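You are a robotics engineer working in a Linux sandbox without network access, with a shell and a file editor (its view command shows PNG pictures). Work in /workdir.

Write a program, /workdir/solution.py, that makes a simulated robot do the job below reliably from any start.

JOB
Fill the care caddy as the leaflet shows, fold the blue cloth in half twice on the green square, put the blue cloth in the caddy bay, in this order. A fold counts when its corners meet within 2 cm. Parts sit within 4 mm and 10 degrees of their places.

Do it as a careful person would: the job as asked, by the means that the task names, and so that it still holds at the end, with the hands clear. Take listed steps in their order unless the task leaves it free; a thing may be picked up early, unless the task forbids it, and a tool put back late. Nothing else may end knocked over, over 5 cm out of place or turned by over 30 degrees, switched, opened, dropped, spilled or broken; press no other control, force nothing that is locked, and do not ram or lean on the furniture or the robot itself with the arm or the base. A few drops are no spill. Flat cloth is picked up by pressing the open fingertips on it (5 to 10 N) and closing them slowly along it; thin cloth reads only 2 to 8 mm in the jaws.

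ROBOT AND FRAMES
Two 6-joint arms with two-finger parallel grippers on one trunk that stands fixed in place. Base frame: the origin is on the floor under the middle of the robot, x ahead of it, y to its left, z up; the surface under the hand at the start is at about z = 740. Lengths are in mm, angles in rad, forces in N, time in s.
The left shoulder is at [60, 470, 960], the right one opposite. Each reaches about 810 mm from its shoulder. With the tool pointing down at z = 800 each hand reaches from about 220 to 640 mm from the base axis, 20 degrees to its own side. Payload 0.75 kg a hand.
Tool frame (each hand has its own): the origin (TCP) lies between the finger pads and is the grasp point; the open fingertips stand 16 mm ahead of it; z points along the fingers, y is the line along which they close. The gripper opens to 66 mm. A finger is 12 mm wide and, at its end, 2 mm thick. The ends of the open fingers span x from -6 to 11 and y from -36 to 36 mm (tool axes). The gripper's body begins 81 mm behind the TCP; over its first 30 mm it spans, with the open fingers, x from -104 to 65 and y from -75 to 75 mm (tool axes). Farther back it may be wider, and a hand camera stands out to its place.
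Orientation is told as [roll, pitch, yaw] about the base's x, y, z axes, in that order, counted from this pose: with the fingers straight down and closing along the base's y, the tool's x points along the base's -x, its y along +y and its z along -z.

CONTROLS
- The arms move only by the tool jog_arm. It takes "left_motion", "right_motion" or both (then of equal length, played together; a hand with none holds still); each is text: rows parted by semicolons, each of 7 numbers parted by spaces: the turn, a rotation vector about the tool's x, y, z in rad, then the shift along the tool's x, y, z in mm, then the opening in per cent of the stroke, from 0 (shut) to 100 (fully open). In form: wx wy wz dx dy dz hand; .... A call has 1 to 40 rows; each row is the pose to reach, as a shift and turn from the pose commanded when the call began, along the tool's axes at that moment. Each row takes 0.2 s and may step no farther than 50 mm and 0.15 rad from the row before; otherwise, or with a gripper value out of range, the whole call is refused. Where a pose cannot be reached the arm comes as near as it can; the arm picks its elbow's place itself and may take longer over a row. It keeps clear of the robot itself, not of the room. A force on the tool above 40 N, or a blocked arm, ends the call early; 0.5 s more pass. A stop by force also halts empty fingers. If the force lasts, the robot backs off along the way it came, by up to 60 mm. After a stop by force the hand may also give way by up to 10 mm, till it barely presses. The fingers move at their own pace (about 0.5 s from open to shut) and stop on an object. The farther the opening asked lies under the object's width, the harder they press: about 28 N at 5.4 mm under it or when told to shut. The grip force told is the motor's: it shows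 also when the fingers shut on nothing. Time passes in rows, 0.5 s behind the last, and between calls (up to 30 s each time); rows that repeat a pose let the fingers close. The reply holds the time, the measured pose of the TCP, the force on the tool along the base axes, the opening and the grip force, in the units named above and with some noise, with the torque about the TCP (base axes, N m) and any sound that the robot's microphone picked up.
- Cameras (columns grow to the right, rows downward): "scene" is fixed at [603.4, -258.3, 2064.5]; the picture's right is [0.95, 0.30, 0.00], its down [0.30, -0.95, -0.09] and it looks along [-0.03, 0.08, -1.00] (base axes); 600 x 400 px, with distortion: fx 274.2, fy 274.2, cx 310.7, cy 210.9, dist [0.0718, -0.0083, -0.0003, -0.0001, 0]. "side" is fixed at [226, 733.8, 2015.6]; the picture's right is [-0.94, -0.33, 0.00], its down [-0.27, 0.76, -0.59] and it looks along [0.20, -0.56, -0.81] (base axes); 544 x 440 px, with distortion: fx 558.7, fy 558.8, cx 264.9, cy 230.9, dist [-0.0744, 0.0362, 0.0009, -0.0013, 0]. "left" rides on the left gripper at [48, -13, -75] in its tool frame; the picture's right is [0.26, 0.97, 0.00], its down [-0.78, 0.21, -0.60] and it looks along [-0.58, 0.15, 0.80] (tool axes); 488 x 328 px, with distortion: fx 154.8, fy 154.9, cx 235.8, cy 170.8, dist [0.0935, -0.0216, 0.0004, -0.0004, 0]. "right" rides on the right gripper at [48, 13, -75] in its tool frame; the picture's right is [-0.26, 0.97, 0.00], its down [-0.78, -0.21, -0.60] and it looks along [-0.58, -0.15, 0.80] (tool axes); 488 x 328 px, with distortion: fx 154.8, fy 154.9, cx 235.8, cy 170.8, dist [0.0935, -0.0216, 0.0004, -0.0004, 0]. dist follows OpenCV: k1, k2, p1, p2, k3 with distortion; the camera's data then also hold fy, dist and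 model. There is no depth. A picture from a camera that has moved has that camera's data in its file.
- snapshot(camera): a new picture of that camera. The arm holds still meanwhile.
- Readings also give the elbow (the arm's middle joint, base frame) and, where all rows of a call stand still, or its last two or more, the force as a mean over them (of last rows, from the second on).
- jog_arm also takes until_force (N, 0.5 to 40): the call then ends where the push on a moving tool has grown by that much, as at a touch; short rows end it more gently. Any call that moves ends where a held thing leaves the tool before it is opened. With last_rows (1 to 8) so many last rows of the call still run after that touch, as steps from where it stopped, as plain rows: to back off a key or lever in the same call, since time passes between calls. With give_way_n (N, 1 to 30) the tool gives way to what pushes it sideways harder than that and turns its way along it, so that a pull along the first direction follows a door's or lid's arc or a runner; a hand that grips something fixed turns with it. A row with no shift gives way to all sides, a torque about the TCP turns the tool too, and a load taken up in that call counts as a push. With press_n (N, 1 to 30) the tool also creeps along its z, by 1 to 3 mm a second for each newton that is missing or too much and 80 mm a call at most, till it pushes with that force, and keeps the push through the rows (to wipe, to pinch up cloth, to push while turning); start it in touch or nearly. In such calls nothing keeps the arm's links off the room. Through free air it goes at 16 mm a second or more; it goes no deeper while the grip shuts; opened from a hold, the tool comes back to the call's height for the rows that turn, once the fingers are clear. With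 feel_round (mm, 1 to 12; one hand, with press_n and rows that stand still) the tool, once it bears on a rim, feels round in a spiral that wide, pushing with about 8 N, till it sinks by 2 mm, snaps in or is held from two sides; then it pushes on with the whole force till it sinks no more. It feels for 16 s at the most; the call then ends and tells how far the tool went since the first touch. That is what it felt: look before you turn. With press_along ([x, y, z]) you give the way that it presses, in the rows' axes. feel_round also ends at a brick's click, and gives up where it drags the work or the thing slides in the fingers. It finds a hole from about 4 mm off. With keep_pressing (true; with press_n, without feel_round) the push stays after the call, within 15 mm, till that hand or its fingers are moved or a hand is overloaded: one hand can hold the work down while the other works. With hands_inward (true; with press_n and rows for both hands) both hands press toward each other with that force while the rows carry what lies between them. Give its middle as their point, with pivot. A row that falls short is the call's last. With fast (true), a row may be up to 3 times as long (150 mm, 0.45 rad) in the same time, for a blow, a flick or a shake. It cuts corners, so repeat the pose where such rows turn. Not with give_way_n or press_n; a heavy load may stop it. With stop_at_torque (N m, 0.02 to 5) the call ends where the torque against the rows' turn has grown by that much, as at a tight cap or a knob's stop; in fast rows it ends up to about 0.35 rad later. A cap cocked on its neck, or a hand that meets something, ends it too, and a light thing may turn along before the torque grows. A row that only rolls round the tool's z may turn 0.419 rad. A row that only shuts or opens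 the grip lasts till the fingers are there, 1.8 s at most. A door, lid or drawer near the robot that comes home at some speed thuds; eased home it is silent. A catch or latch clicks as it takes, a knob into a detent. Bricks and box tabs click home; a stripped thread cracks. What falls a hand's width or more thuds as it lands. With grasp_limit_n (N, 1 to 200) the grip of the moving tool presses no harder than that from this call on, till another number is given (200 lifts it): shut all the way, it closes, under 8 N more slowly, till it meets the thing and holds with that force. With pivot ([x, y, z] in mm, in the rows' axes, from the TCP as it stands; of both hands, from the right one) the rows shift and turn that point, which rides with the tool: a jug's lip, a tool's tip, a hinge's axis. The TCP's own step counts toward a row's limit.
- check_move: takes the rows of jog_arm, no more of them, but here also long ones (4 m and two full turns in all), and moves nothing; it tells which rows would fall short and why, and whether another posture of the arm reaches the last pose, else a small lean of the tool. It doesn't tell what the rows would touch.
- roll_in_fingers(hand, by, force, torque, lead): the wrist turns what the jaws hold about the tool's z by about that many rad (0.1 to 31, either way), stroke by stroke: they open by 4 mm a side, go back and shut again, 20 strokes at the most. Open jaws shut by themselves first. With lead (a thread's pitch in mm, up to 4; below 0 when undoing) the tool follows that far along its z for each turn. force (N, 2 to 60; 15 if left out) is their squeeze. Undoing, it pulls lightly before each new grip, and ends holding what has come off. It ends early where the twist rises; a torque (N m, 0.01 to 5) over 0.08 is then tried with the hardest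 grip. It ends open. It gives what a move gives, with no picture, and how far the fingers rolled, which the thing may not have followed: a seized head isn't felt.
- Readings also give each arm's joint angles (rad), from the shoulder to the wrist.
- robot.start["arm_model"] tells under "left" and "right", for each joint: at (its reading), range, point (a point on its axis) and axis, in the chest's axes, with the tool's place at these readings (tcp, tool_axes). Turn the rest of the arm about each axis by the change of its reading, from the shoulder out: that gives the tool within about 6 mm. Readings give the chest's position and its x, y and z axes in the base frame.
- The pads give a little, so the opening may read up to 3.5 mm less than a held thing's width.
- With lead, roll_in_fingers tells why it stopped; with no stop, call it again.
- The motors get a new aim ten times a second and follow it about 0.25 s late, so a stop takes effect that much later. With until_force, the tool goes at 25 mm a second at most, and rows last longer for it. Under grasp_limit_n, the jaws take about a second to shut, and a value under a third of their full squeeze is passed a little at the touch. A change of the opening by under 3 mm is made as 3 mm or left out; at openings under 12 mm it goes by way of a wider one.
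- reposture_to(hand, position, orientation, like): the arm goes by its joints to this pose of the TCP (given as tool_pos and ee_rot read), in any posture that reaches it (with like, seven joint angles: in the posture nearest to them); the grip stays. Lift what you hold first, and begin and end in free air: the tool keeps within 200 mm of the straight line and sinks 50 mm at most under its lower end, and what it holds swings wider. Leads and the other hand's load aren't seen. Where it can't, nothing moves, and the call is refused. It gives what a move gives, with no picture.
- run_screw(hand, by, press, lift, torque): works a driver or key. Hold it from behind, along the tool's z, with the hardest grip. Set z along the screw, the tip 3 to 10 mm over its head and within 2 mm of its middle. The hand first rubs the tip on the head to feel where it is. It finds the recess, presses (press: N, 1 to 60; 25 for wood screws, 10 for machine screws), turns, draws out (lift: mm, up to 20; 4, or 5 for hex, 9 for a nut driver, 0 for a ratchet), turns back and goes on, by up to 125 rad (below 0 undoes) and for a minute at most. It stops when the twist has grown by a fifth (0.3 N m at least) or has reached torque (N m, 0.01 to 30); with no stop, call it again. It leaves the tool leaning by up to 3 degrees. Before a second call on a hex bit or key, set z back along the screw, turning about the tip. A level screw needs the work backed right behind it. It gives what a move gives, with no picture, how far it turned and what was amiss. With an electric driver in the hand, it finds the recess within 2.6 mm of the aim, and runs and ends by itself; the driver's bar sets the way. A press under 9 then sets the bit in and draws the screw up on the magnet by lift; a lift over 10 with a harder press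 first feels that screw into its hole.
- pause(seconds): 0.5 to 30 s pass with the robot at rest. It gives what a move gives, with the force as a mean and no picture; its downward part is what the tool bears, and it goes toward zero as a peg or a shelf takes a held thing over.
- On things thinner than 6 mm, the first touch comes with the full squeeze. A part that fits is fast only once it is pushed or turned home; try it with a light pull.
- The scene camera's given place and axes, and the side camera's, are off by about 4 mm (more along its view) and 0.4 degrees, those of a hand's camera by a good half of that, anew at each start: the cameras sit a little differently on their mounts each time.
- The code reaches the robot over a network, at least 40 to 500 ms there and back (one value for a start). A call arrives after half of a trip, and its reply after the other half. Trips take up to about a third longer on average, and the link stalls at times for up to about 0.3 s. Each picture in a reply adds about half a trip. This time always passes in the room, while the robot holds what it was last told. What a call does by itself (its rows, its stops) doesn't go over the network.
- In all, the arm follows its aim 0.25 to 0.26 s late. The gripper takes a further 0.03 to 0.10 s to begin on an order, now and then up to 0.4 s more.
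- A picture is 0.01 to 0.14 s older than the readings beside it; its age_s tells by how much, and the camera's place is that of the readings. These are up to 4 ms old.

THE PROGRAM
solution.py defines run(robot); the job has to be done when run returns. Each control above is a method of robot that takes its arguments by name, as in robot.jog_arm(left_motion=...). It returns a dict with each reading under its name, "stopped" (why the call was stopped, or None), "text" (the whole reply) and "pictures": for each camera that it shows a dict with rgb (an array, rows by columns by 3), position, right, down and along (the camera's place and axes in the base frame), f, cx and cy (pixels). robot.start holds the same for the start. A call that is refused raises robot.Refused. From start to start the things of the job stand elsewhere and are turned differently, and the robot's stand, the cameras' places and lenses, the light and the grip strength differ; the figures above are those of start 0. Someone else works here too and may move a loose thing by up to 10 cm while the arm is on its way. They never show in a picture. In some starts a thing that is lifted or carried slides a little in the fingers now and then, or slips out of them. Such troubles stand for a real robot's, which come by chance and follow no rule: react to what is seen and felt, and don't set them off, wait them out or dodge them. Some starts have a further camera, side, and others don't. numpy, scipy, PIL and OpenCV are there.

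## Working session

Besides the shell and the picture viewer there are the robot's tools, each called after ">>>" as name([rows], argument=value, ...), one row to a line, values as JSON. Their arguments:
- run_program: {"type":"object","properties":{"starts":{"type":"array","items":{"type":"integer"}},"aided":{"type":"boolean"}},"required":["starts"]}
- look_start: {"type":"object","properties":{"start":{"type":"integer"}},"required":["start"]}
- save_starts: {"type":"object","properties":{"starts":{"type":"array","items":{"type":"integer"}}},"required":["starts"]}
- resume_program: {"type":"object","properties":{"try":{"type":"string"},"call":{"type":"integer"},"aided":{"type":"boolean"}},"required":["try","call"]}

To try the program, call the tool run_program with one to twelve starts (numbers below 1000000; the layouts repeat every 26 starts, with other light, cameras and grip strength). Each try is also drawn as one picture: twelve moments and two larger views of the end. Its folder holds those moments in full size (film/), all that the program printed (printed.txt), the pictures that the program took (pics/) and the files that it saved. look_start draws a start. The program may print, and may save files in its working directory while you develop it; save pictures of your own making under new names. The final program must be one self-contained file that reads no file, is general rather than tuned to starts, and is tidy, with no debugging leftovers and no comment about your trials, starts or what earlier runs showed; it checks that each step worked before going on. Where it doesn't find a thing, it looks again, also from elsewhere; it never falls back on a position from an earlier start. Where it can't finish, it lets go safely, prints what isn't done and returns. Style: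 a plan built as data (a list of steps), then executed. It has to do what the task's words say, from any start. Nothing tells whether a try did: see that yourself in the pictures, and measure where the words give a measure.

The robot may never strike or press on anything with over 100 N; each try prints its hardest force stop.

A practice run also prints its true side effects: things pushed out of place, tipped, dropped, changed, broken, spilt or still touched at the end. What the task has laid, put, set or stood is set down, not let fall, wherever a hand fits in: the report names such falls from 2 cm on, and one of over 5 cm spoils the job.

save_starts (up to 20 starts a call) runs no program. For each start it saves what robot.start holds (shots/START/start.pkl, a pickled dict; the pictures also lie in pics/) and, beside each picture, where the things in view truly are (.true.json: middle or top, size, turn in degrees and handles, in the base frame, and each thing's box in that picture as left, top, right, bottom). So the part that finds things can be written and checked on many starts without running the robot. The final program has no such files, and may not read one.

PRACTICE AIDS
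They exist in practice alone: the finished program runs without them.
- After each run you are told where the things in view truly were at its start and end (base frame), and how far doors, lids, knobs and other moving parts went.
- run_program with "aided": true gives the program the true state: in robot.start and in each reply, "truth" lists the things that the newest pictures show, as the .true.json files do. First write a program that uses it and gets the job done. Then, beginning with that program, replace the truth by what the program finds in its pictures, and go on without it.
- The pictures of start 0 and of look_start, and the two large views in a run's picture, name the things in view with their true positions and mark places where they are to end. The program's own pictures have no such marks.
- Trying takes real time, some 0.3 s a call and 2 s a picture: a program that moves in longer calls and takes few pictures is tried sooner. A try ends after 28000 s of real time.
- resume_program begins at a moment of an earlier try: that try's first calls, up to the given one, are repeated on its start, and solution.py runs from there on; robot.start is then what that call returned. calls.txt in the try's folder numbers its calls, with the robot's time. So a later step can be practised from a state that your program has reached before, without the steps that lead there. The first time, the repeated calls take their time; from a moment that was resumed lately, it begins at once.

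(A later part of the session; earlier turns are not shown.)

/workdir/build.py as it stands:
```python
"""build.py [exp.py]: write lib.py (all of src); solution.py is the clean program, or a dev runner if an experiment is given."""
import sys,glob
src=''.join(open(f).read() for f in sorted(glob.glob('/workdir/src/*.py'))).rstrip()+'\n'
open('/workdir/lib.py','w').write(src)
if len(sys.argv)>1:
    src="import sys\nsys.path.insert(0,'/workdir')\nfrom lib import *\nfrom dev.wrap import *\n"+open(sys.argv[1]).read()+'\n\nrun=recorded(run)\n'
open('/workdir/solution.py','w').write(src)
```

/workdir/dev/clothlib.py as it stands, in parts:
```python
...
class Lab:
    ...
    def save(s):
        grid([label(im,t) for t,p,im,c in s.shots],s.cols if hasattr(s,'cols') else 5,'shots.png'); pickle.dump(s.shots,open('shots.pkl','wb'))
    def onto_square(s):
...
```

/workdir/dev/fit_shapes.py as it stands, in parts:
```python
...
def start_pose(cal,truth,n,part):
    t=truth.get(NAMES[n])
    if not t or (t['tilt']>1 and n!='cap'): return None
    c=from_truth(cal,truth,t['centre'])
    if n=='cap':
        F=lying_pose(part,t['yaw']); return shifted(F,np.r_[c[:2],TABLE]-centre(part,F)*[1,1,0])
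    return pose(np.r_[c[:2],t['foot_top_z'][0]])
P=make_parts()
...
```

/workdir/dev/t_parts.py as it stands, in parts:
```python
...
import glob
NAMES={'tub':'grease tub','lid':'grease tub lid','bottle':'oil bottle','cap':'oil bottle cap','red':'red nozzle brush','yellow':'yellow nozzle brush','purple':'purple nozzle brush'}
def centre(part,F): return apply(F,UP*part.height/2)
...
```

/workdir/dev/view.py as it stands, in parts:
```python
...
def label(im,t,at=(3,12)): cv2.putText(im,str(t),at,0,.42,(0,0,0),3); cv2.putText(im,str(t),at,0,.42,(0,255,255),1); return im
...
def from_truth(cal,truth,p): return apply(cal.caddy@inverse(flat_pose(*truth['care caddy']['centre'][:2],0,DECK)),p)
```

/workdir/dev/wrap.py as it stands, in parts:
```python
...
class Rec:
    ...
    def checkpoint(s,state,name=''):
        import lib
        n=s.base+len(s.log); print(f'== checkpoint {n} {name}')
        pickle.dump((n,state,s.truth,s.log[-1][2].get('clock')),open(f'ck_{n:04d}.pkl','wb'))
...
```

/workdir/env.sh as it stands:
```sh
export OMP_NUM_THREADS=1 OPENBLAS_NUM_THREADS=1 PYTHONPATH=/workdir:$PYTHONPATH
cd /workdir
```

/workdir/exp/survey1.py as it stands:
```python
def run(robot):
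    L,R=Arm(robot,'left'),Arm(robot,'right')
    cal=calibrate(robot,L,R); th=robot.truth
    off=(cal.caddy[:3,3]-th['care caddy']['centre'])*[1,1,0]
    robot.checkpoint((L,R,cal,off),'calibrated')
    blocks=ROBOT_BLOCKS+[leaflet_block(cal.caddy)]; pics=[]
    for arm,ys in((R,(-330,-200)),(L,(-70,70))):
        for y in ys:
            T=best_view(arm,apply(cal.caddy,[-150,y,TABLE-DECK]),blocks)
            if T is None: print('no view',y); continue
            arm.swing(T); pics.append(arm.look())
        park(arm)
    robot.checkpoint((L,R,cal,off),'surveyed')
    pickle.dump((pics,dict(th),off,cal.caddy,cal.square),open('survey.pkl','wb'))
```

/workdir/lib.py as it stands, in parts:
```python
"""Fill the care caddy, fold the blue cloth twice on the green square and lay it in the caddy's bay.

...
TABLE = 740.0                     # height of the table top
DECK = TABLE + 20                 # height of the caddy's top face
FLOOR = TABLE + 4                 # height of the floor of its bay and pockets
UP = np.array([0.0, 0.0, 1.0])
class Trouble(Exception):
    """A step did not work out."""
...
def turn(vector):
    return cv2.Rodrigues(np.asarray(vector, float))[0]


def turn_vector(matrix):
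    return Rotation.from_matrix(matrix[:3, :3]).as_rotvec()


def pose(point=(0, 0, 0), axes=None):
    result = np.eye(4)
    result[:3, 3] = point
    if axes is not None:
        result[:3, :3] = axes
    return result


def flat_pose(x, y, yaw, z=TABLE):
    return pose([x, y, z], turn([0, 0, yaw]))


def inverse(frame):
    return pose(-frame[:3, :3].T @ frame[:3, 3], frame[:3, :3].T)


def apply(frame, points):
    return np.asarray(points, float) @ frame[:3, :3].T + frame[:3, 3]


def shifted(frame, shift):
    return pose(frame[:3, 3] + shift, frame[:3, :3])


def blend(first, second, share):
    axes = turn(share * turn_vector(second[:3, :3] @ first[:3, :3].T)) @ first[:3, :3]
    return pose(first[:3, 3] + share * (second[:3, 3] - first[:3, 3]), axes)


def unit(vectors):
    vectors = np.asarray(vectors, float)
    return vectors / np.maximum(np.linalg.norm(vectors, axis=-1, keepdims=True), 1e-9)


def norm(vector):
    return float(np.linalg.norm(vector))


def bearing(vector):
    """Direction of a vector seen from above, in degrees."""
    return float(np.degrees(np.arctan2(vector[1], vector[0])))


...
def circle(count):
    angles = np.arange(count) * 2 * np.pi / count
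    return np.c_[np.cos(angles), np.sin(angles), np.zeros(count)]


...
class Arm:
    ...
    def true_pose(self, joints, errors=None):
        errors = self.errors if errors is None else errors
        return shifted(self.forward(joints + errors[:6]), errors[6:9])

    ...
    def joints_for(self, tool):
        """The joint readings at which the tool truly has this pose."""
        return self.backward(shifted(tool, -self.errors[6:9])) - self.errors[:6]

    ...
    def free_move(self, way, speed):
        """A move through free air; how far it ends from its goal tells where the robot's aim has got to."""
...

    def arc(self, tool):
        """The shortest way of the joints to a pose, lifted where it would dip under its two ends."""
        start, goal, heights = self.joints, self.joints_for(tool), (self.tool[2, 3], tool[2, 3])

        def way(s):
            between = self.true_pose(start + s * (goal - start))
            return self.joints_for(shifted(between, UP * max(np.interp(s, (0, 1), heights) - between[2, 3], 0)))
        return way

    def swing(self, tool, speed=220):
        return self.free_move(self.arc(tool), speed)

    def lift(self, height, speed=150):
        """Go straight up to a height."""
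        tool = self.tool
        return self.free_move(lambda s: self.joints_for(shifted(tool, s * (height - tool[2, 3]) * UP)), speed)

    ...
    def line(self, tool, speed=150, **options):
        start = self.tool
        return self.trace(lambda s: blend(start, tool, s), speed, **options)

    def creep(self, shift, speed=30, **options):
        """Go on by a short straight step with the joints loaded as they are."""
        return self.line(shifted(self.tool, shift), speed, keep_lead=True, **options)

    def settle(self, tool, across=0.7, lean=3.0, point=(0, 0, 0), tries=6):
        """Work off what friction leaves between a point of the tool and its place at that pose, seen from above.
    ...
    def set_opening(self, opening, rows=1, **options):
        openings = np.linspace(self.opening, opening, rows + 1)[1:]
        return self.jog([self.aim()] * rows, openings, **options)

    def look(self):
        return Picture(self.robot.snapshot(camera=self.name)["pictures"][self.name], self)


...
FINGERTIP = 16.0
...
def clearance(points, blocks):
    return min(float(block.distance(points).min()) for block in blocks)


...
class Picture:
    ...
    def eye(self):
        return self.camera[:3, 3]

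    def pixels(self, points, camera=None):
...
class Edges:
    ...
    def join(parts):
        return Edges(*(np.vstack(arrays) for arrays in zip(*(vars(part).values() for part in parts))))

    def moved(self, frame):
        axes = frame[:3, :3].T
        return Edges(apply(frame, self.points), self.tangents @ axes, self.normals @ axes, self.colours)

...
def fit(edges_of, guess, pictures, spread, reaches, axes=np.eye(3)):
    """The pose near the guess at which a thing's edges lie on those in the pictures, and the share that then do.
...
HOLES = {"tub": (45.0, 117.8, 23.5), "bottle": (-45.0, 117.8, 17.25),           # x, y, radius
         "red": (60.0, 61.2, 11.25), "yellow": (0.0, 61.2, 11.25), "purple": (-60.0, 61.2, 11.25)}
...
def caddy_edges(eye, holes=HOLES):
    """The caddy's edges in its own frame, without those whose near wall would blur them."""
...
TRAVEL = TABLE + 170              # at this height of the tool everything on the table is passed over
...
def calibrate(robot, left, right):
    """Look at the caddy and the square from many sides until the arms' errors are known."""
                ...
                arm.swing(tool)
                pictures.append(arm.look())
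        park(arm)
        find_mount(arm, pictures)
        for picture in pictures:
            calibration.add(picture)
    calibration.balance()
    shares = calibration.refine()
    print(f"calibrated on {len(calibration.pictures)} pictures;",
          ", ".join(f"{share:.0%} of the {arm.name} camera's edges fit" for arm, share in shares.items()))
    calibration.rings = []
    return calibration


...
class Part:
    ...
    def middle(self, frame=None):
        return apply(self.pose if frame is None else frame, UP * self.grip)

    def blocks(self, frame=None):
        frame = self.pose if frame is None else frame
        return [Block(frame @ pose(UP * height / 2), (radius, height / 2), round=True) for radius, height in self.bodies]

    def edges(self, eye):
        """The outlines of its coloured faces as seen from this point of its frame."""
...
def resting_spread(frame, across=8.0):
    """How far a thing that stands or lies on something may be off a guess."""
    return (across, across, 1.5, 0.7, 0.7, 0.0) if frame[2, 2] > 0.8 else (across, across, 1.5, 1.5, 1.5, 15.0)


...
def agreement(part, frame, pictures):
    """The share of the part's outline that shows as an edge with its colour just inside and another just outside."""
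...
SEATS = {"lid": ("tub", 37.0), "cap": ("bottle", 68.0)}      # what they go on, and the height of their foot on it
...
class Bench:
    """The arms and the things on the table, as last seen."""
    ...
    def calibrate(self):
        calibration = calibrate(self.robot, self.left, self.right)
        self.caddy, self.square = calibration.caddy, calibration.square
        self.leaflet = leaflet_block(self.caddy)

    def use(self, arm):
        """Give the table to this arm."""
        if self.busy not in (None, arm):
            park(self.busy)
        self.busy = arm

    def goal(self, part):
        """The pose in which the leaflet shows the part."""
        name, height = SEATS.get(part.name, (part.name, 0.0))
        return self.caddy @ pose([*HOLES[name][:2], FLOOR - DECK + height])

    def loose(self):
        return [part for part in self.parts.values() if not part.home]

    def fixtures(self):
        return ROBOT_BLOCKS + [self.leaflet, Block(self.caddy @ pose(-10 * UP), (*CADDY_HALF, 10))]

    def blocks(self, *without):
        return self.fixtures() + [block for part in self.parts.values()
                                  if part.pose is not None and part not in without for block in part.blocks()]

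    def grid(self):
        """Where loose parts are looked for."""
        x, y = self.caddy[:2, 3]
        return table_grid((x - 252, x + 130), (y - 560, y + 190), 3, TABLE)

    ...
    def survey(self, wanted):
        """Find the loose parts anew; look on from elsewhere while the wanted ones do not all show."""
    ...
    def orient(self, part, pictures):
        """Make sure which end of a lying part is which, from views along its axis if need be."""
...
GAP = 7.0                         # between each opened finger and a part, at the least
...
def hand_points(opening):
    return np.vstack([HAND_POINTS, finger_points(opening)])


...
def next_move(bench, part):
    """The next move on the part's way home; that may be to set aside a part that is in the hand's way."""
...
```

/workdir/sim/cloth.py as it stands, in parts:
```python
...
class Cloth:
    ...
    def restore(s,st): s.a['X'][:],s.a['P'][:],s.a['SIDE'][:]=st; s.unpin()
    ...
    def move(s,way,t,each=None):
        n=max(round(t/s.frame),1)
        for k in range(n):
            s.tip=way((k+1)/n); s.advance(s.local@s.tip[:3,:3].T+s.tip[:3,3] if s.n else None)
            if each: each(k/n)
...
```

```bash
cd /workdir; . env.sh; python - <<'E'
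s=open('src/20_arm.py').read()
s=s.replace('''    def arc(self, tool):
        """The shortest way of the joints to a pose, lifted where it would dip under its two ends."""
        start, goal, heights = self.joints, self.joints_for(tool), (self.tool[2, 3], tool[2, 3])
''','''    def arc(self, first, last):
        """The shortest way of the joints between two poses, lifted where it would dip under its ends."""
        start, goal, heights = self.joints_for(first), self.joints_for(last), (first[2, 3], last[2, 3])
''').replace("self.free_move(self.arc(tool), speed)","self.free_move(self.arc(self.tool, tool), speed)")
open('src/20_arm.py','w').write(s)

s=open('src/10_geometry.py').read()
s=s.replace('''def blend(''','''def at_height(frame, height):
    return shifted(frame, (height - frame[2, 3]) * UP)


def carried(tool, before, after, point=(0, 0, 0)):
    """The tool's pose once the frame it holds has that point and its z axis as in the other frame, by the least turn."""
    across = np.cross(before[:3, 2], after[:3, 2])
    swing = turn(unit(across) * np.arctan2(norm(across), before[:3, 2] @ after[:3, 2]))
    return pose(apply(after, point), swing) @ shifted(tool, -apply(before, point))


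def blend(''')
open('src/10_geometry.py','w').write(s)

s=open('src/55_bench.py').read()
s=s.replace('''    def goal(self, part):
        """The pose in which the leaflet shows the part."""
        name, height = SEATS.get(part.name, (part.name, 0.0))
        return self.caddy @ pose([*HOLES[name][:2], FLOOR - DECK + height])
''','''    def goal(self, part):
        """The pose in which the leaflet shows the part."""
        if part.name in SEATS:
            seat, height = SEATS[part.name]
            return pose(apply(self.parts[seat].pose, height * UP))
        return self.caddy @ pose([*HOLES[part.name][:2], FLOOR - DECK])

    def sight_caddy(self, picture):
        """The caddy's pose as this picture shows it; what is in the caddy is kept in step with it."""
        seen, share = fit(caddy_edges, self.caddy, [picture], (3, 3, 2, 0.3, 0.3, 0.7), (5, 3.5, 2.5, 1.5))
        print("   caddy %.2f" % share, (seen - self.caddy)[:3, 3], np.degrees(turn_vector(seen @ inverse(self.caddy))))
        if share < 0.25:
            return self.caddy
        change = flat_pose(*seen[:2, 3], np.radians(bearing(seen[:3, 0])), DECK) @ inverse(self.caddy)
        self.caddy = change @ self.caddy
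        for part in self.parts.values():
            part.pose = change @ part.pose if part.home else part.pose
        return seen
''')
open('src/55_bench.py','w').write(s)
E
cat > src/65_filling.py <<'E'
# ---------------------------------------------------------------- moving parts

def travel(arm, tool, blocks, load=np.zeros((0, 3)), speed=200):
    """Go to a pose: straight up, across at the least height that is clear of the blocks, and straight down."""
    points, start = np.vstack([hand_points(max(arm.opening, arm.width)), load]), arm.tool
    for height in np.arange(max(start[2, 3], tool[2, 3]), TRAVEL + 160, 12):
        way = arm.arc(at_height(start, height), at_height(tool, height))
        swept = np.array([apply(arm.true_pose(way(s)), points) for s in np.linspace(0, 1, 25)])
        if swept[..., 2].min() > TABLE + 25 and clearance(swept, blocks) > 14:
            break
    else:
        height = max(start[2, 3], tool[2, 3], TRAVEL + 40)
    arrived = height < start[2, 3] + 2 or arm.lift(height, 0.6 * speed)
    arrived = arrived and arm.swing(at_height(tool, height), speed)
    if not (arrived and (height < tool[2, 3] + 2 or arm.lift(tool[2, 3], 0.6 * speed))):
        raise Trouble(f"the {arm.name} arm was stopped: {arm.reply['stopped'] or 'out of reach'}")


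def refit(part, frame, picture, spread, axes=np.eye(3)):
    """The part's pose near this one in a close picture, or None if it does not show there."""
    frame, _ = fit(part.edges, frame, [picture], spread, (8, 5, 3, 2, 1.5), axes)
    score = agreement(part, frame, [picture])
    print("   refit %s %.2f" % (part.name, score))
    return frame if score > 0.35 else None


def pick(bench, move):
    """Take the part as planned, after a look from above and one between the fingers; returns its pose in the tool."""
    arm, part, tool = move.arm, move.part, move.pick
    bench.use(arm)
    top = TABLE + (part.height if part.upright else 2 * part.radius)
    rise_by = max(top + 30 - apply(tool, FINGERTIP * UP)[2], 60)
    back = tool[:3, 2] * [1, 1, 0] * (0.5 * rise_by if top > TABLE + 60 else 0)
    arm.opening = move.opening
    travel(arm, shifted(tool, rise_by * UP - back), bench.blocks())
    for spread in (7.0, 2.5):
        seen = refit(part, part.pose, arm.look(), resting_spread(part.pose, spread))
        if seen is None or norm(part.middle(seen) - part.middle()) > 2 * spread:
            raise Trouble(f"the {part.name} is not where it was")
        tool, part.pose = carried(tool, part.pose, seen, part.grip * UP), seen
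        if spread > 5:
            if norm(back) > 8:
                arm.swing(shifted(tool, rise_by * UP), 100)
            arm.line(shifted(tool, 9 * UP), 80)
    arm.settle(tool, 1.0, 2.0, FINGERTIP * UP, tries=4)
    arm.creep((tool[2, 3] - arm.tool[2, 3]) * UP)
    held = inverse(arm.tool) @ part.pose
    print("   before closing", (arm.tool - tool)[:3, 3])
    arm.set_opening(0)
    print("   width", arm.width)
    if not 2 * part.radius - 6 < arm.width < 2 * part.radius + 3:
        raise Trouble(f"the fingers did not close on the {part.name}")
    axis = held[:3, 2] * [1, 0, 1]
    return carried(held, held, pose(part.middle(held) * [1, 0, 1] - part.grip * unit(axis),
                                    np.c_[np.zeros((3, 2)), unit(axis)]))


def put(bench, move, held):
    """Carry the held part to its goal, lower it there and let it go."""
    arm, part, goal = move.arm, move.part, move.goal
    homing = norm(goal - bench.goal(part)) < 1
    depth = 0.0 if not homing else DECK - FLOOR
    if homing and part.name in SEATS:
        depth = bench.parts[SEATS[part.name][0]].height - SEATS[part.name][1]
    load = apply(held, np.vstack([part.radius * circle(8) + h * UP for h in np.linspace(0, part.height, 5)]))

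    def tool_at(frame):
        return carried(move.place, move.place @ held, frame)

    part.pose = None
    hover = (depth + 10) * UP
    travel(arm, shifted(tool_at(goal), hover), bench.blocks(), load, 160)
    arm.settle(shifted(tool_at(goal), hover), 2.0, 2.0, held[:3, 3], tries=2)
    picture = arm.look()
    seen = refit(part, picture.tool @ held, picture, (2, 0.3, 3, 0.5, 4, 0.5), picture.tool[:3, :3])
    if seen is not None:
        print("   in hand", (inverse(picture.tool) @ seen - held)[:3, 3], np.degrees(turn_vector(inverse(picture.tool) @ seen @ inverse(held))))
        held = inverse(picture.tool) @ seen
    if homing:
        caddy = bench.sight_caddy(picture)
        goal = caddy @ inverse(bench.caddy) @ bench.goal(part)
    tool = tool_at(goal)
    print("   settled", arm.settle(tool, 0.5 if homing else 3, 1.5, held[:3, 3]), (arm.tool @ held - goal)[:3, 3])
    DEBUG(bench, arm, part, held, goal)
    arm.creep((tool[2, 3] - 2.5 - arm.tool[2, 3]) * UP)
    print("   lowered", (arm.tool @ held - goal)[:3, 3], arm.force)
    DEBUG(bench, arm, part, held, goal)
    if homing and part.name in SEATS:
        for force in (10, 18, 26):
            arm.set_opening(0, 10, press_n=force, press_along=[round(float(v), 4) for v in -arm.tool[2, :3]])
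            print("   pressed", force, (arm.tool @ held - goal)[:3, 3], arm.force, arm.reply.get("sound"))
            DEBUG(bench, arm, part, held, goal)
            if "click" in arm.reply["text"]:
                break
        arm.line(arm.tool, 50)
    arm.set_opening(2 * part.radius + 2 * GAP, 2)
    arm.lift(arm.tool[2, 3] + 35, 70)
    picture = arm.look()
    part.pose, part.home = goal, homing
    seen = refit(part, goal, picture, (3, 3, 4, 2, 2, 10 * (goal[2, 2] < 0.5)))
    if seen is not None:
        print("   seen", (seen - goal)[:3, 3], np.degrees(np.arccos(seen[2, 2])))
        part.pose = seen
    DEBUG(bench, arm, part, None, goal)


def DEBUG(*args):
    pass


E
cat > dev/filllib.py <<'E'
from dev.view import *
import lib,pickle
NAMES={'tub':'grease tub','lid':'grease tub lid','bottle':'oil bottle','cap':'oil bottle cap','red':'red nozzle brush','yellow':'yellow nozzle brush','purple':'purple nozzle brush'}
def true_rel(robot,part):
    t=robot.truth.get(NAMES[part.name]); c=robot.truth['care caddy']
    if not t: return 'no truth'
    h=HOLES[SEATS.get(part.name,(part.name,))[0]]
    return 'TRUE %s foot %s tilt %s'%(np.array(t['centre'][:2])-c['centre'][:2]-h[:2],t['foot_top_z'],t['tilt'])
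def debug(bench,arm,part,held,goal):
    p=arm.look(); print('     ',true_rel(bench.robot,part)); F=p.tool@held if held is not None else part.pose
    im=bgr(p); e=part.edges(apply(inverse(F),p.eye)).moved(F); c=caddy_edges(apply(inverse(bench.caddy),p.eye)).moved(bench.caddy)
    for pts,col in((e.points,(0,0,255)),(c.points,(0,255,255))):
        for u,v in p.pixels(pts): cv2.circle(im,(int(round(u)),int(round(v))),0,col,-1)
    shots.append(label(im[:260,70:400].copy(),part.name)); grid(shots,5,'shots.png')
shots=[]
lib.DEBUG=debug
def bench_for(robot,ck=None):
    if ck:
        b=robot.restore(ck); b.robot=b.left.robot=b.right.robot=robot; return b
    b=Bench(robot); b.calibrate(); robot.checkpoint(b,'calibrated'); return b
def errors(b):
    out=[]
    for n,p in b.parts.items():
        t=b.robot.truth.get(NAMES[n])
        out.append(n[:3]+(' ?' if p.pose is None else ' %.1f'%norm(apply(p.pose,UP*p.height/2)-from_truth(b,b.robot.truth,t['centre'])) if t else ' ghost'))
    return ' '.join(out)
E
cat > exp/fill1.py <<'E'
from dev.filllib import *
def run(robot):
    b=bench_for(robot); pics=b.survey(list(b.parts.values())); print(errors(b))
    for p in b.loose():
        if p.pose is not None and not p.upright: b.orient(p,pics)
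    robot.checkpoint(b,'surveyed')
    for n,p in b.parts.items():
        while not p.home:
            m=next_move(b,p); print(m.part.name,m.arm.name,'cost %.0f'%m.cost,m.goal[:3,3])
            put(b,m,pick(b,m))
        robot.checkpoint(b,n)
E
python build.py exp/fill1.py; python -c "import solution"
```

```text
(no output)
```

```bash
cd /workdir; ls; ls src exp dev sim; wc -l src/*; ls runs | tail -5; cat v/o4S.txt | tail -3; cat v/o4H.txt | tail -3; ps aux | grep python | head
```

```text
__pycache__
build.py
dev
env.sh
exp
lib.py
model16.pkl
model2.pkl
mont.py
old
pics
runs
shots
sim
solution.py
src
start0
summ.py
t.py
v
dev:
__pycache__
calview.py
clothlib.py
filllib.py
fit_shapes.py
kin.py
recal.py
replay.py
t_cam.py
t_parts.py
t_plan.py
view.py
wrap.py

exp:
cloth1.py
cloth10.py
cloth11.py
cloth12.py
cloth13.py
cloth14.py
cloth15.py
cloth16.py
cloth17.py
cloth2.py
cloth3.py
cloth4.py
cloth5.py
cloth6.py
cloth7.py
cloth8.py
cloth9.py
fill1.py
model.py
survey1.py

sim:
cloth.py
cma.py
ep2.pkl
episodes.pkl
episodes.py
fit.py
fit2.py
fold.py
g.py
jit.py
o1.py
o1_corner.pkl
o2.pkl
o2.py
o3.pkl
o3.py
o4.py
o4H.pkl
o4S.pkl
par2.pkl
pool1.pkl
pool1.py
s1.py
t1.py
t2.py
t3.py

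src:
00_head.py
10_geometry.py
20_arm.py
25_gripper.py
30_picture.py
40_calibration.py
50_parts.py
55_bench.py
60_handling.py
65_filling.py
   24 src/00_head.py
   83 src/10_geometry.py
  207 src/20_arm.py
   70 src/25_gripper.py
  195 src/30_picture.py
  256 src/40_calibration.py
  188 src/50_parts.py
  109 src/55_bench.py
  135 src/60_handling.py
  110 src/65_filling.py
 1377 total
039_start25
039_start3
039_start4
039_start6
039_start9
it 125 best 20.5 median 50.6 sigma 0.30 t 2190
[[114, -6, 102, 141, -11], [-35, -29, 69, 198, -13], [21, 34, 140, 228, 4], [33, 109, 74, 127, -20], [13, 118, 24, 131, 12]] 170
3/3/2 2/7/4 4/17/8 17/6/11 4/4/3 6/100/15 4/11/5 17/161/44 2/3/2 3/10/6 13/88/21 14/70/31
it 100 best 70.7 median 50.7 sigma 0.30 t 2218
[[192, 73, 118, 212, 11], [75, -42, 119, 222, -12], [-14, -6, 152, 179, 2], [18, 100, 83, 140, 20], [19, 127, 19, 122, 17]] 80
2/14/6 5/4/6 2/3/2 11/21/22 5/8/6 8/9/11 33/28/29 8/69/32 2/11/6 4/6/8 11/104/28 9/35/15
agent     5754  0.0  0.0   4320  2680 ?        S    23:32   0:00 grep python
```

```bash
cd /workdir; cat src/00_head.py src/10_geometry.py src/20_arm.py src/25_gripper.py
```

```text
"""Fill the care caddy, fold the blue cloth twice on the green square and lay it in the caddy's bay.

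Lengths are in mm and poses are 4 x 4 matrices in the base frame, unless a name says otherwise.
"""
import copy
import itertools
from dataclasses import dataclass, field

import cv2
import numpy as np
from scipy import ndimage
from scipy.optimize import least_squares
from scipy.spatial.transform import Rotation

TABLE = 740.0                     # height of the table top
DECK = TABLE + 20                 # height of the caddy's top face
FLOOR = TABLE + 4                 # height of the floor of its bay and pockets
UP = np.array([0.0, 0.0, 1.0])


class Trouble(Exception):
    """A step did not work out."""


# ---------------------------------------------------------------- geometry

def turn(vector):
    return cv2.Rodrigues(np.asarray(vector, float))[0]


def turn_vector(matrix):
    return Rotation.from_matrix(matrix[:3, :3]).as_rotvec()


def pose(point=(0, 0, 0), axes=None):
    result = np.eye(4)
    result[:3, 3] = point
    if axes is not None:
        result[:3, :3] = axes
    return result


def flat_pose(x, y, yaw, z=TABLE):
    return pose([x, y, z], turn([0, 0, yaw]))


def inverse(frame):
    return pose(-frame[:3, :3].T @ frame[:3, 3], frame[:3, :3].T)


def apply(frame, points):
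    return np.asarray(points, float) @ frame[:3, :3].T + frame[:3, 3]


def shifted(frame, shift):
    return pose(frame[:3, 3] + shift, frame[:3, :3])


def at_height(frame, height):
    return shifted(frame, (height - frame[2, 3]) * UP)


def carried(tool, before, after, point=(0, 0, 0)):
    """The tool's pose once the frame it holds has that point and its z axis as in the other frame, by the least turn."""
    across = np.cross(before[:3, 2], after[:3, 2])
    swing = turn(unit(across) * np.arctan2(norm(across), before[:3, 2] @ after[:3, 2]))
    return pose(apply(after, point), swing) @ shifted(tool, -apply(before, point))


def blend(first, second, share):
    axes = turn(share * turn_vector(second[:3, :3] @ first[:3, :3].T)) @ first[:3, :3]
    return pose(first[:3, 3] + share * (second[:3, 3] - first[:3, 3]), axes)


def unit(vectors):
    vectors = np.asarray(vectors, float)
    return vectors / np.maximum(np.linalg.norm(vectors, axis=-1, keepdims=True), 1e-9)


def norm(vector):
    return float(np.linalg.norm(vector))


def bearing(vector):
    """Direction of a vector seen from above, in degrees."""
    return float(np.degrees(np.arctan2(vector[1], vector[0])))


def level(degrees):
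    """The horizontal unit vector with that bearing."""
    return np.array([np.cos(np.radians(degrees)), np.sin(np.radians(degrees)), 0.0])


def circle(count):
    angles = np.arange(count) * 2 * np.pi / count
    return np.c_[np.cos(angles), np.sin(angles), np.zeros(count)]


FINGERS_DOWN = np.diag([-1.0, 1.0, -1.0])


def tool_pose(point, heading, tilt=0.0, spin=0.0):
    """Fingers down, then leaning by tilt towards the heading and spun about themselves (degrees)."""
    axes = Rotation.from_euler("ZYZ", [heading, -tilt, spin], degrees=True).as_matrix()
    return pose(point, axes @ FINGERS_DOWN)


# ---------------------------------------------------------------- arms

UPPER_ARM, FOREARM, HAND = 305.85, 300.0, 199.7
UPPER_ARM_RISE = 1.3748           # elevation of the upper arm at joint reading zero
STROKE = 66.0                     # opening of the gripper
JOINTS = [0, 1, 3, 4, 5, 6]       # the robot lists a seventh joint that does not move
SAG = np.radians([0.0, -0.22, -0.17, 0.0, 0.0, 0.0])        # how far a joint's aim has to lead it,
FRICTION = np.radians([0.17, 0.55, 0.3, 0.3, 0.2, 0.28])    # for its load and in the way it moves
AGILITY = np.radians([0.3, 0.07, 0.14, 0.8, 0.8, 0.8])      # how much of a fine correction each joint takes on
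MAX_ROWS = 40


class Arm:
    """One arm: its kinematics, the errors of its readings, and its motions in true coordinates."""

    def __init__(self, robot, name):
        self.robot, self.name = robot, name
        self.sign = 1 if name == "right" else -1
        model = robot.start["arm_model"][name]
        self.shoulder = np.round(robot.start["chest position"], -1) + model["point"][1]
        self.limits = np.array(model["range"])[JOINTS]
        self.errors = np.zeros(15)      # joint offsets, shift of the base, shift and turn of the camera
        self.opening = STROKE
        self.white = white_of(robot.start["pictures"][name]["rgb"])
        self.take_readings(robot.start)
        self.command, self.doubt = self.reading, 0.2
        self.mount = self.told_mount = inverse(self.reading) @ camera_pose(robot.start["pictures"][name])

    def take_readings(self, reply):
        axes = Rotation.from_euler("xyz", reply[f"{self.name}_ee_rot"]).as_matrix() @ FINGERS_DOWN
        self.reading = pose(reply[f"{self.name}_tool_pos"], axes)
        self.joints = np.array(reply[f"{self.name}_joint angles"])[JOINTS]
        self.width = reply[f"{self.name}_gripper_width"]
        self.force = np.array(reply[f"{self.name}_contact_force"])
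        self.reply = reply

    def forward(self, joints):
        """The pose of the tool of a faultless arm at these joint angles."""
        sign = self.sign
        axes = turn([0, 0, sign * joints[0]])
        wrist = self.shoulder + axes @ turn([0, joints[1] - UPPER_ARM_RISE, 0])[:, 0] * UPPER_ARM
        axes = axes @ turn([0, joints[1] + joints[2] - np.pi / 2, 0])
        wrist = wrist + axes[:, 0] * FOREARM
        axes = axes @ turn([sign * joints[3], 0, 0]) @ turn([0, joints[4] + np.pi / 2, 0])
        axes = axes @ turn([0, 0, sign * joints[5]])
        return pose(wrist + axes[:, 2] * HAND, axes)

    def backward(self, tool):
        """The joint angles of a faultless arm for this pose, stretched out if it is too far."""
        wrist = tool[:3, 3] - HAND * tool[:3, 2] - self.shoulder
        heading = np.arctan2(wrist[1], wrist[0])
        span = np.clip(norm(wrist), 60, UPPER_ARM + FOREARM - 1)
        rise = np.arctan2(wrist[2], np.hypot(wrist[0], wrist[1]))
        upper = rise + np.arccos((UPPER_ARM ** 2 + span ** 2 - FOREARM ** 2) / (2 * UPPER_ARM * span))
        fore = rise - np.arccos((FOREARM ** 2 + span ** 2 - UPPER_ARM ** 2) / (2 * FOREARM * span))
        axes = turn([0, 0, heading]) @ turn([0, -fore, 0])
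        along, side, above = axes.T @ tool[:3, 2]
        roll, pitch = np.arctan2(side, -above), np.arccos(np.clip(along, -1, 1))
        rest = (axes @ turn([roll, 0, 0]) @ turn([0, pitch + np.pi / 2, 0])).T @ tool[:3, 0]
        shoulder = UPPER_ARM_RISE - upper
        return np.array([self.sign * heading, shoulder, np.pi / 2 - shoulder - fore,
                         self.sign * roll, pitch, self.sign * np.arctan2(rest[1], rest[0])])

    def true_pose(self, joints, errors=None):
        errors = self.errors if errors is None else errors
        return shifted(self.forward(joints + errors[:6]), errors[6:9])

    def corrected(self, reading, joints, errors=None):
        """Where the tool truly is when it is read at this pose."""
        return self.true_pose(joints, errors) @ inverse(self.forward(joints)) @ reading

    def true_mount(self, errors=None):
        errors = self.errors if errors is None else errors
        return pose(self.mount[:3, 3] + errors[9:12], turn(errors[12:15]) @ self.mount[:3, :3])

    def joints_for(self, tool):
        """The joint readings at which the tool truly has this pose."""
        return self.backward(shifted(tool, -self.errors[6:9])) - self.errors[:6]

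    @property
    def tool(self):
        return self.corrected(self.reading, self.joints)

    def heading_to(self, point):
        return bearing(np.asarray(point)[:2] - self.shoulder[:2])

    def slack(self, tool):
        """How far this pose is inside the arm's comfortable range (mm, or as much at the joints)."""
        joints = self.joints_for(tool)
        span = norm(tool[:3, 3] - HAND * tool[:3, 2] - self.shoulder - self.errors[6:9])
        room = min(np.min(joints - self.limits[:, 0]), np.min(self.limits[:, 1] - joints)) - 0.1
        wrist = min(joints[4] - 0.3, 2.2 - abs(joints[3]))
        return min(592 - span, 150 * min(room, wrist))

    def jog(self, path, openings=None, **options):
        """Send the arm through these joint readings, one for each row."""
        openings = [self.opening] * len(path) if openings is None else list(openings)
        for first in range(0, len(path), MAX_ROWS):
            rows, back = [], inverse(self.command)
            for joints, opening in zip(path[first:first + MAX_ROWS], openings[first:]):
                goal = self.forward(joints)
                step = back @ goal
                rows.append(" ".join(f"{v:.4f}" for v in
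                                     (*turn_vector(step), *step[:3, 3], 100 * opening / STROKE)))
            self.take_readings(self.robot.jog_arm(**{f"{self.name}_motion": ";".join(rows)}, **options))
            self.opening = opening
            # Rows count from the robot's own aim, which it moves untold when it halts or presses.
            halted = self.reply["stopped"] or "out of reach" in self.reply["text"]
            self.command = self.reading if halted else goal
            if "press_n" in options and not halted:
                sunk = self.reading[2, 3] - 1.8 * options["press_n"] - goal[2, 3]
                along = goal[:3, :3] @ options.get("press_along", UP)
                self.command = shifted(goal, along * sunk / along[2])
            self.doubt = 1.0 if halted or "press_n" in options else self.doubt
            if halted:
                return False
        return True

    def aim(self):
        return self.backward(self.command)

    def free_move(self, way, speed):
        """A move through free air; how far it ends from its goal tells where the robot's aim has got to."""
        arrived = self.follow(way, speed)
        if arrived:
            miss = self.reading @ inverse(self.forward(way(1)))
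            self.command = blend(self.command, miss @ self.command, self.doubt)
            self.doubt = max(self.doubt / (1 + self.doubt), 0.2)
        return arrived

    def follow(self, way, speed, keep_lead=False, **options):
        """Move along way(0..1), which gives joint readings, easing in and out."""
        shares = np.linspace(0, 1, 41)
        samples = [self.forward(way(s)) for s in shares]
        times = np.cumsum([0] + [max(norm(b[:3, 3] - a[:3, 3]) / min(speed * 0.2, 44),
                                     norm(turn_vector(b @ inverse(a))) / 0.125, 1e-6)
                                 for a, b in zip(samples, samples[1:])])
        count = int(np.ceil(times[-1])) + 3
        pace = np.minimum(np.minimum(np.arange(1, count + 1), np.arange(count, 0, -1)) / 2.5, 1)
        first_lead, path = self.aim() - way(0), []
        for row, s in enumerate(np.interp(np.cumsum(pace) / pace.sum(), times / times[-1], shares)):
            moving = np.clip((way(s) - way(max(s - 0.1, 0))) / np.radians(0.1), -1, 1)
            taken_up = 0 if keep_lead else min((row + 1) / 4, 1)
            path.append(way(s) + (1 - taken_up) * first_lead + taken_up * (SAG + moving * FRICTION))
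        return self.jog(path, **options)

    def arc(self, first, last):
        """The shortest way of the joints between two poses, lifted where it would dip under its ends."""
        start, goal, heights = self.joints_for(first), self.joints_for(last), (first[2, 3], last[2, 3])

        def way(s):
            between = self.true_pose(start + s * (goal - start))
            return self.joints_for(shifted(between, UP * max(np.interp(s, (0, 1), heights) - between[2, 3], 0)))
        return way

    def swing(self, tool, speed=220):
        return self.free_move(self.arc(self.tool, tool), speed)

    def lift(self, height, speed=150):
        """Go straight up to a height."""
        tool = self.tool
        return self.free_move(lambda s: self.joints_for(shifted(tool, s * (height - tool[2, 3]) * UP)), speed)

    def trace(self, way, speed=150, **options):
        """Move the tool through the poses way(0..1), beginning where it is."""
        return self.follow(lambda s: self.joints_for(way(s)), speed, **options)

    def line(self, tool, speed=150, **options):
        start = self.tool
        return self.trace(lambda s: blend(start, tool, s), speed, **options)

    def creep(self, shift, speed=30, **options):
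        """Go on by a short straight step with the joints loaded as they are."""
        return self.line(shifted(self.tool, shift), speed, keep_lead=True, **options)

    def settle(self, tool, across=0.7, lean=3.0, point=(0, 0, 0), tries=6):
        """Work off what friction leaves between a point of the tool and its place at that pose, seen from above.

        across (mm) and lean (degrees) say what may be left; the wrist, which sticks least, does the most.
        """
        allowed = np.r_[across, across, np.radians([lean, lean, 2.0])]

        def miss_of(at):
            return np.r_[(apply(tool, point) - apply(at, point))[:2], turn_vector(tool @ inverse(at))] / allowed

        for _ in range(tries):
            miss = miss_of(self.tool)
            if max(norm(miss[:2]), norm(miss[2:4]), abs(miss[4])) < 1:
                return True
            here = miss_of(self.true_pose(self.joints))
            slopes = np.array([here - miss_of(self.true_pose(self.joints + 1e-3 * step))
                               for step in np.diag(AGILITY)]).T / 1e-3
            change = AGILITY * (slopes.T @ np.linalg.solve(slopes @ slopes.T + 0.1 * np.eye(5), miss))
            change *= min(1, np.radians(3) / np.abs(change).max())
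            way = np.sign(change) * (np.abs(change) > np.radians(0.07))
            lead = self.aim() - self.joints
            self.jog([self.aim() + 0.85 * change + way * np.clip(0.6 * FRICTION - way * (lead - SAG), 0, 1.5 * FRICTION)])
        return False

    def set_opening(self, opening, rows=1, **options):
        openings = np.linspace(self.opening, opening, rows + 1)[1:]
        return self.jog([self.aim()] * rows, openings, **options)

    def look(self):
        return Picture(self.robot.snapshot(camera=self.name)["pictures"][self.name], self)


# ---------------------------------------------------------------- the gripper's shape and what it must keep off

FINGERTIP = 16.0
FINGER_SECTIONS = np.array([      # in the tool frame: z, least x, greatest x, inner face, outer face
    (FINGERTIP, -4, 9, 0, 3), (-28, -17, 21, 2, 19), (-40, -23, 29, 3, 25), (-56, -25, 29, 4, 26),
    (-60, -19, 22, 4, 25), (-81, -19, 22, 4, 23)], float)


def finger_corners(width, side):
    """The four corners of each cross-section of one finger."""
    return np.array([[(x, side * (width / 2 + y), z) for x in (low, high) for y in (inner, outer)]
                     for z, low, high, inner, outer in FINGER_SECTIONS])


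def finger_mask(picture):
    """Where the fingers hide the room from their hand's camera."""
    mask = np.zeros(picture.size, np.uint8)
    for side in (-1, 1):
        sections = picture.pixels(apply(picture.tool, finger_corners(picture.width, side)))
        for pair in zip(sections, sections[1:]):
            cv2.fillConvexPoly(mask, cv2.convexHull(np.vstack(pair).round().astype(np.int32)), 255)
    return cv2.dilate(mask, np.ones((5, 5), np.uint8))


def box_points(*ranges, spacing=16):
    axes = [np.linspace(low, high, int((high - low) / spacing) + 2) for low, high in ranges]
    points = np.stack(np.meshgrid(*axes), -1).reshape(-1, 3)
    return points[np.any((points == points.min(0)) | (points == points.max(0)), 1)]


HAND_POINTS = np.vstack([box_points((-25, 27), (-75, 75), (-102, -81)),                 # rail
                         box_points((-40, 25), (-30, 30), (-200, -102), spacing=30),    # motor and wrist
                         box_points((40, 65), (-24, 24), (-95, -70)),                   # camera
                         box_points((-108, -55), (-22, 22), (-140, -95), spacing=22)])  # bracket


def finger_points(width):
    """Points on the outer faces and the edges of both fingers."""
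    points = []
    for side in (-1, 1):
        corners = finger_corners(width, side)
        corners = np.concatenate([corners, corners[:, 1::2].mean(1, keepdims=True)], 1)
        for first, second in zip(corners, corners[1:]):
            points += list(np.linspace(first, second, int((first[0, 2] - second[0, 2]) / 8) + 1, endpoint=False))
    return np.vstack(points)


@dataclass
class Block:
    """A box to keep off, or with round set an upright cylinder in its frame."""
    frame: np.ndarray
    half: tuple
    round: bool = False

    def distance(self, points):
        local = np.abs(apply(inverse(self.frame), points))
        if self.round:
            local = np.stack([np.hypot(local[..., 0], local[..., 1]), local[..., 2]], -1)
        beyond = local - self.half
        return np.linalg.norm(np.maximum(beyond, 0), axis=-1) + np.minimum(beyond.max(-1), 0)


def clearance(points, blocks):
    return min(float(block.distance(points).min()) for block in blocks)


ROBOT_BLOCKS = [Block(pose([0, 0, 600]), (195, 700, 250)),
                *(Block(pose([60, y, 900]), (125, 130), round=True) for y in (470, -470))]
```

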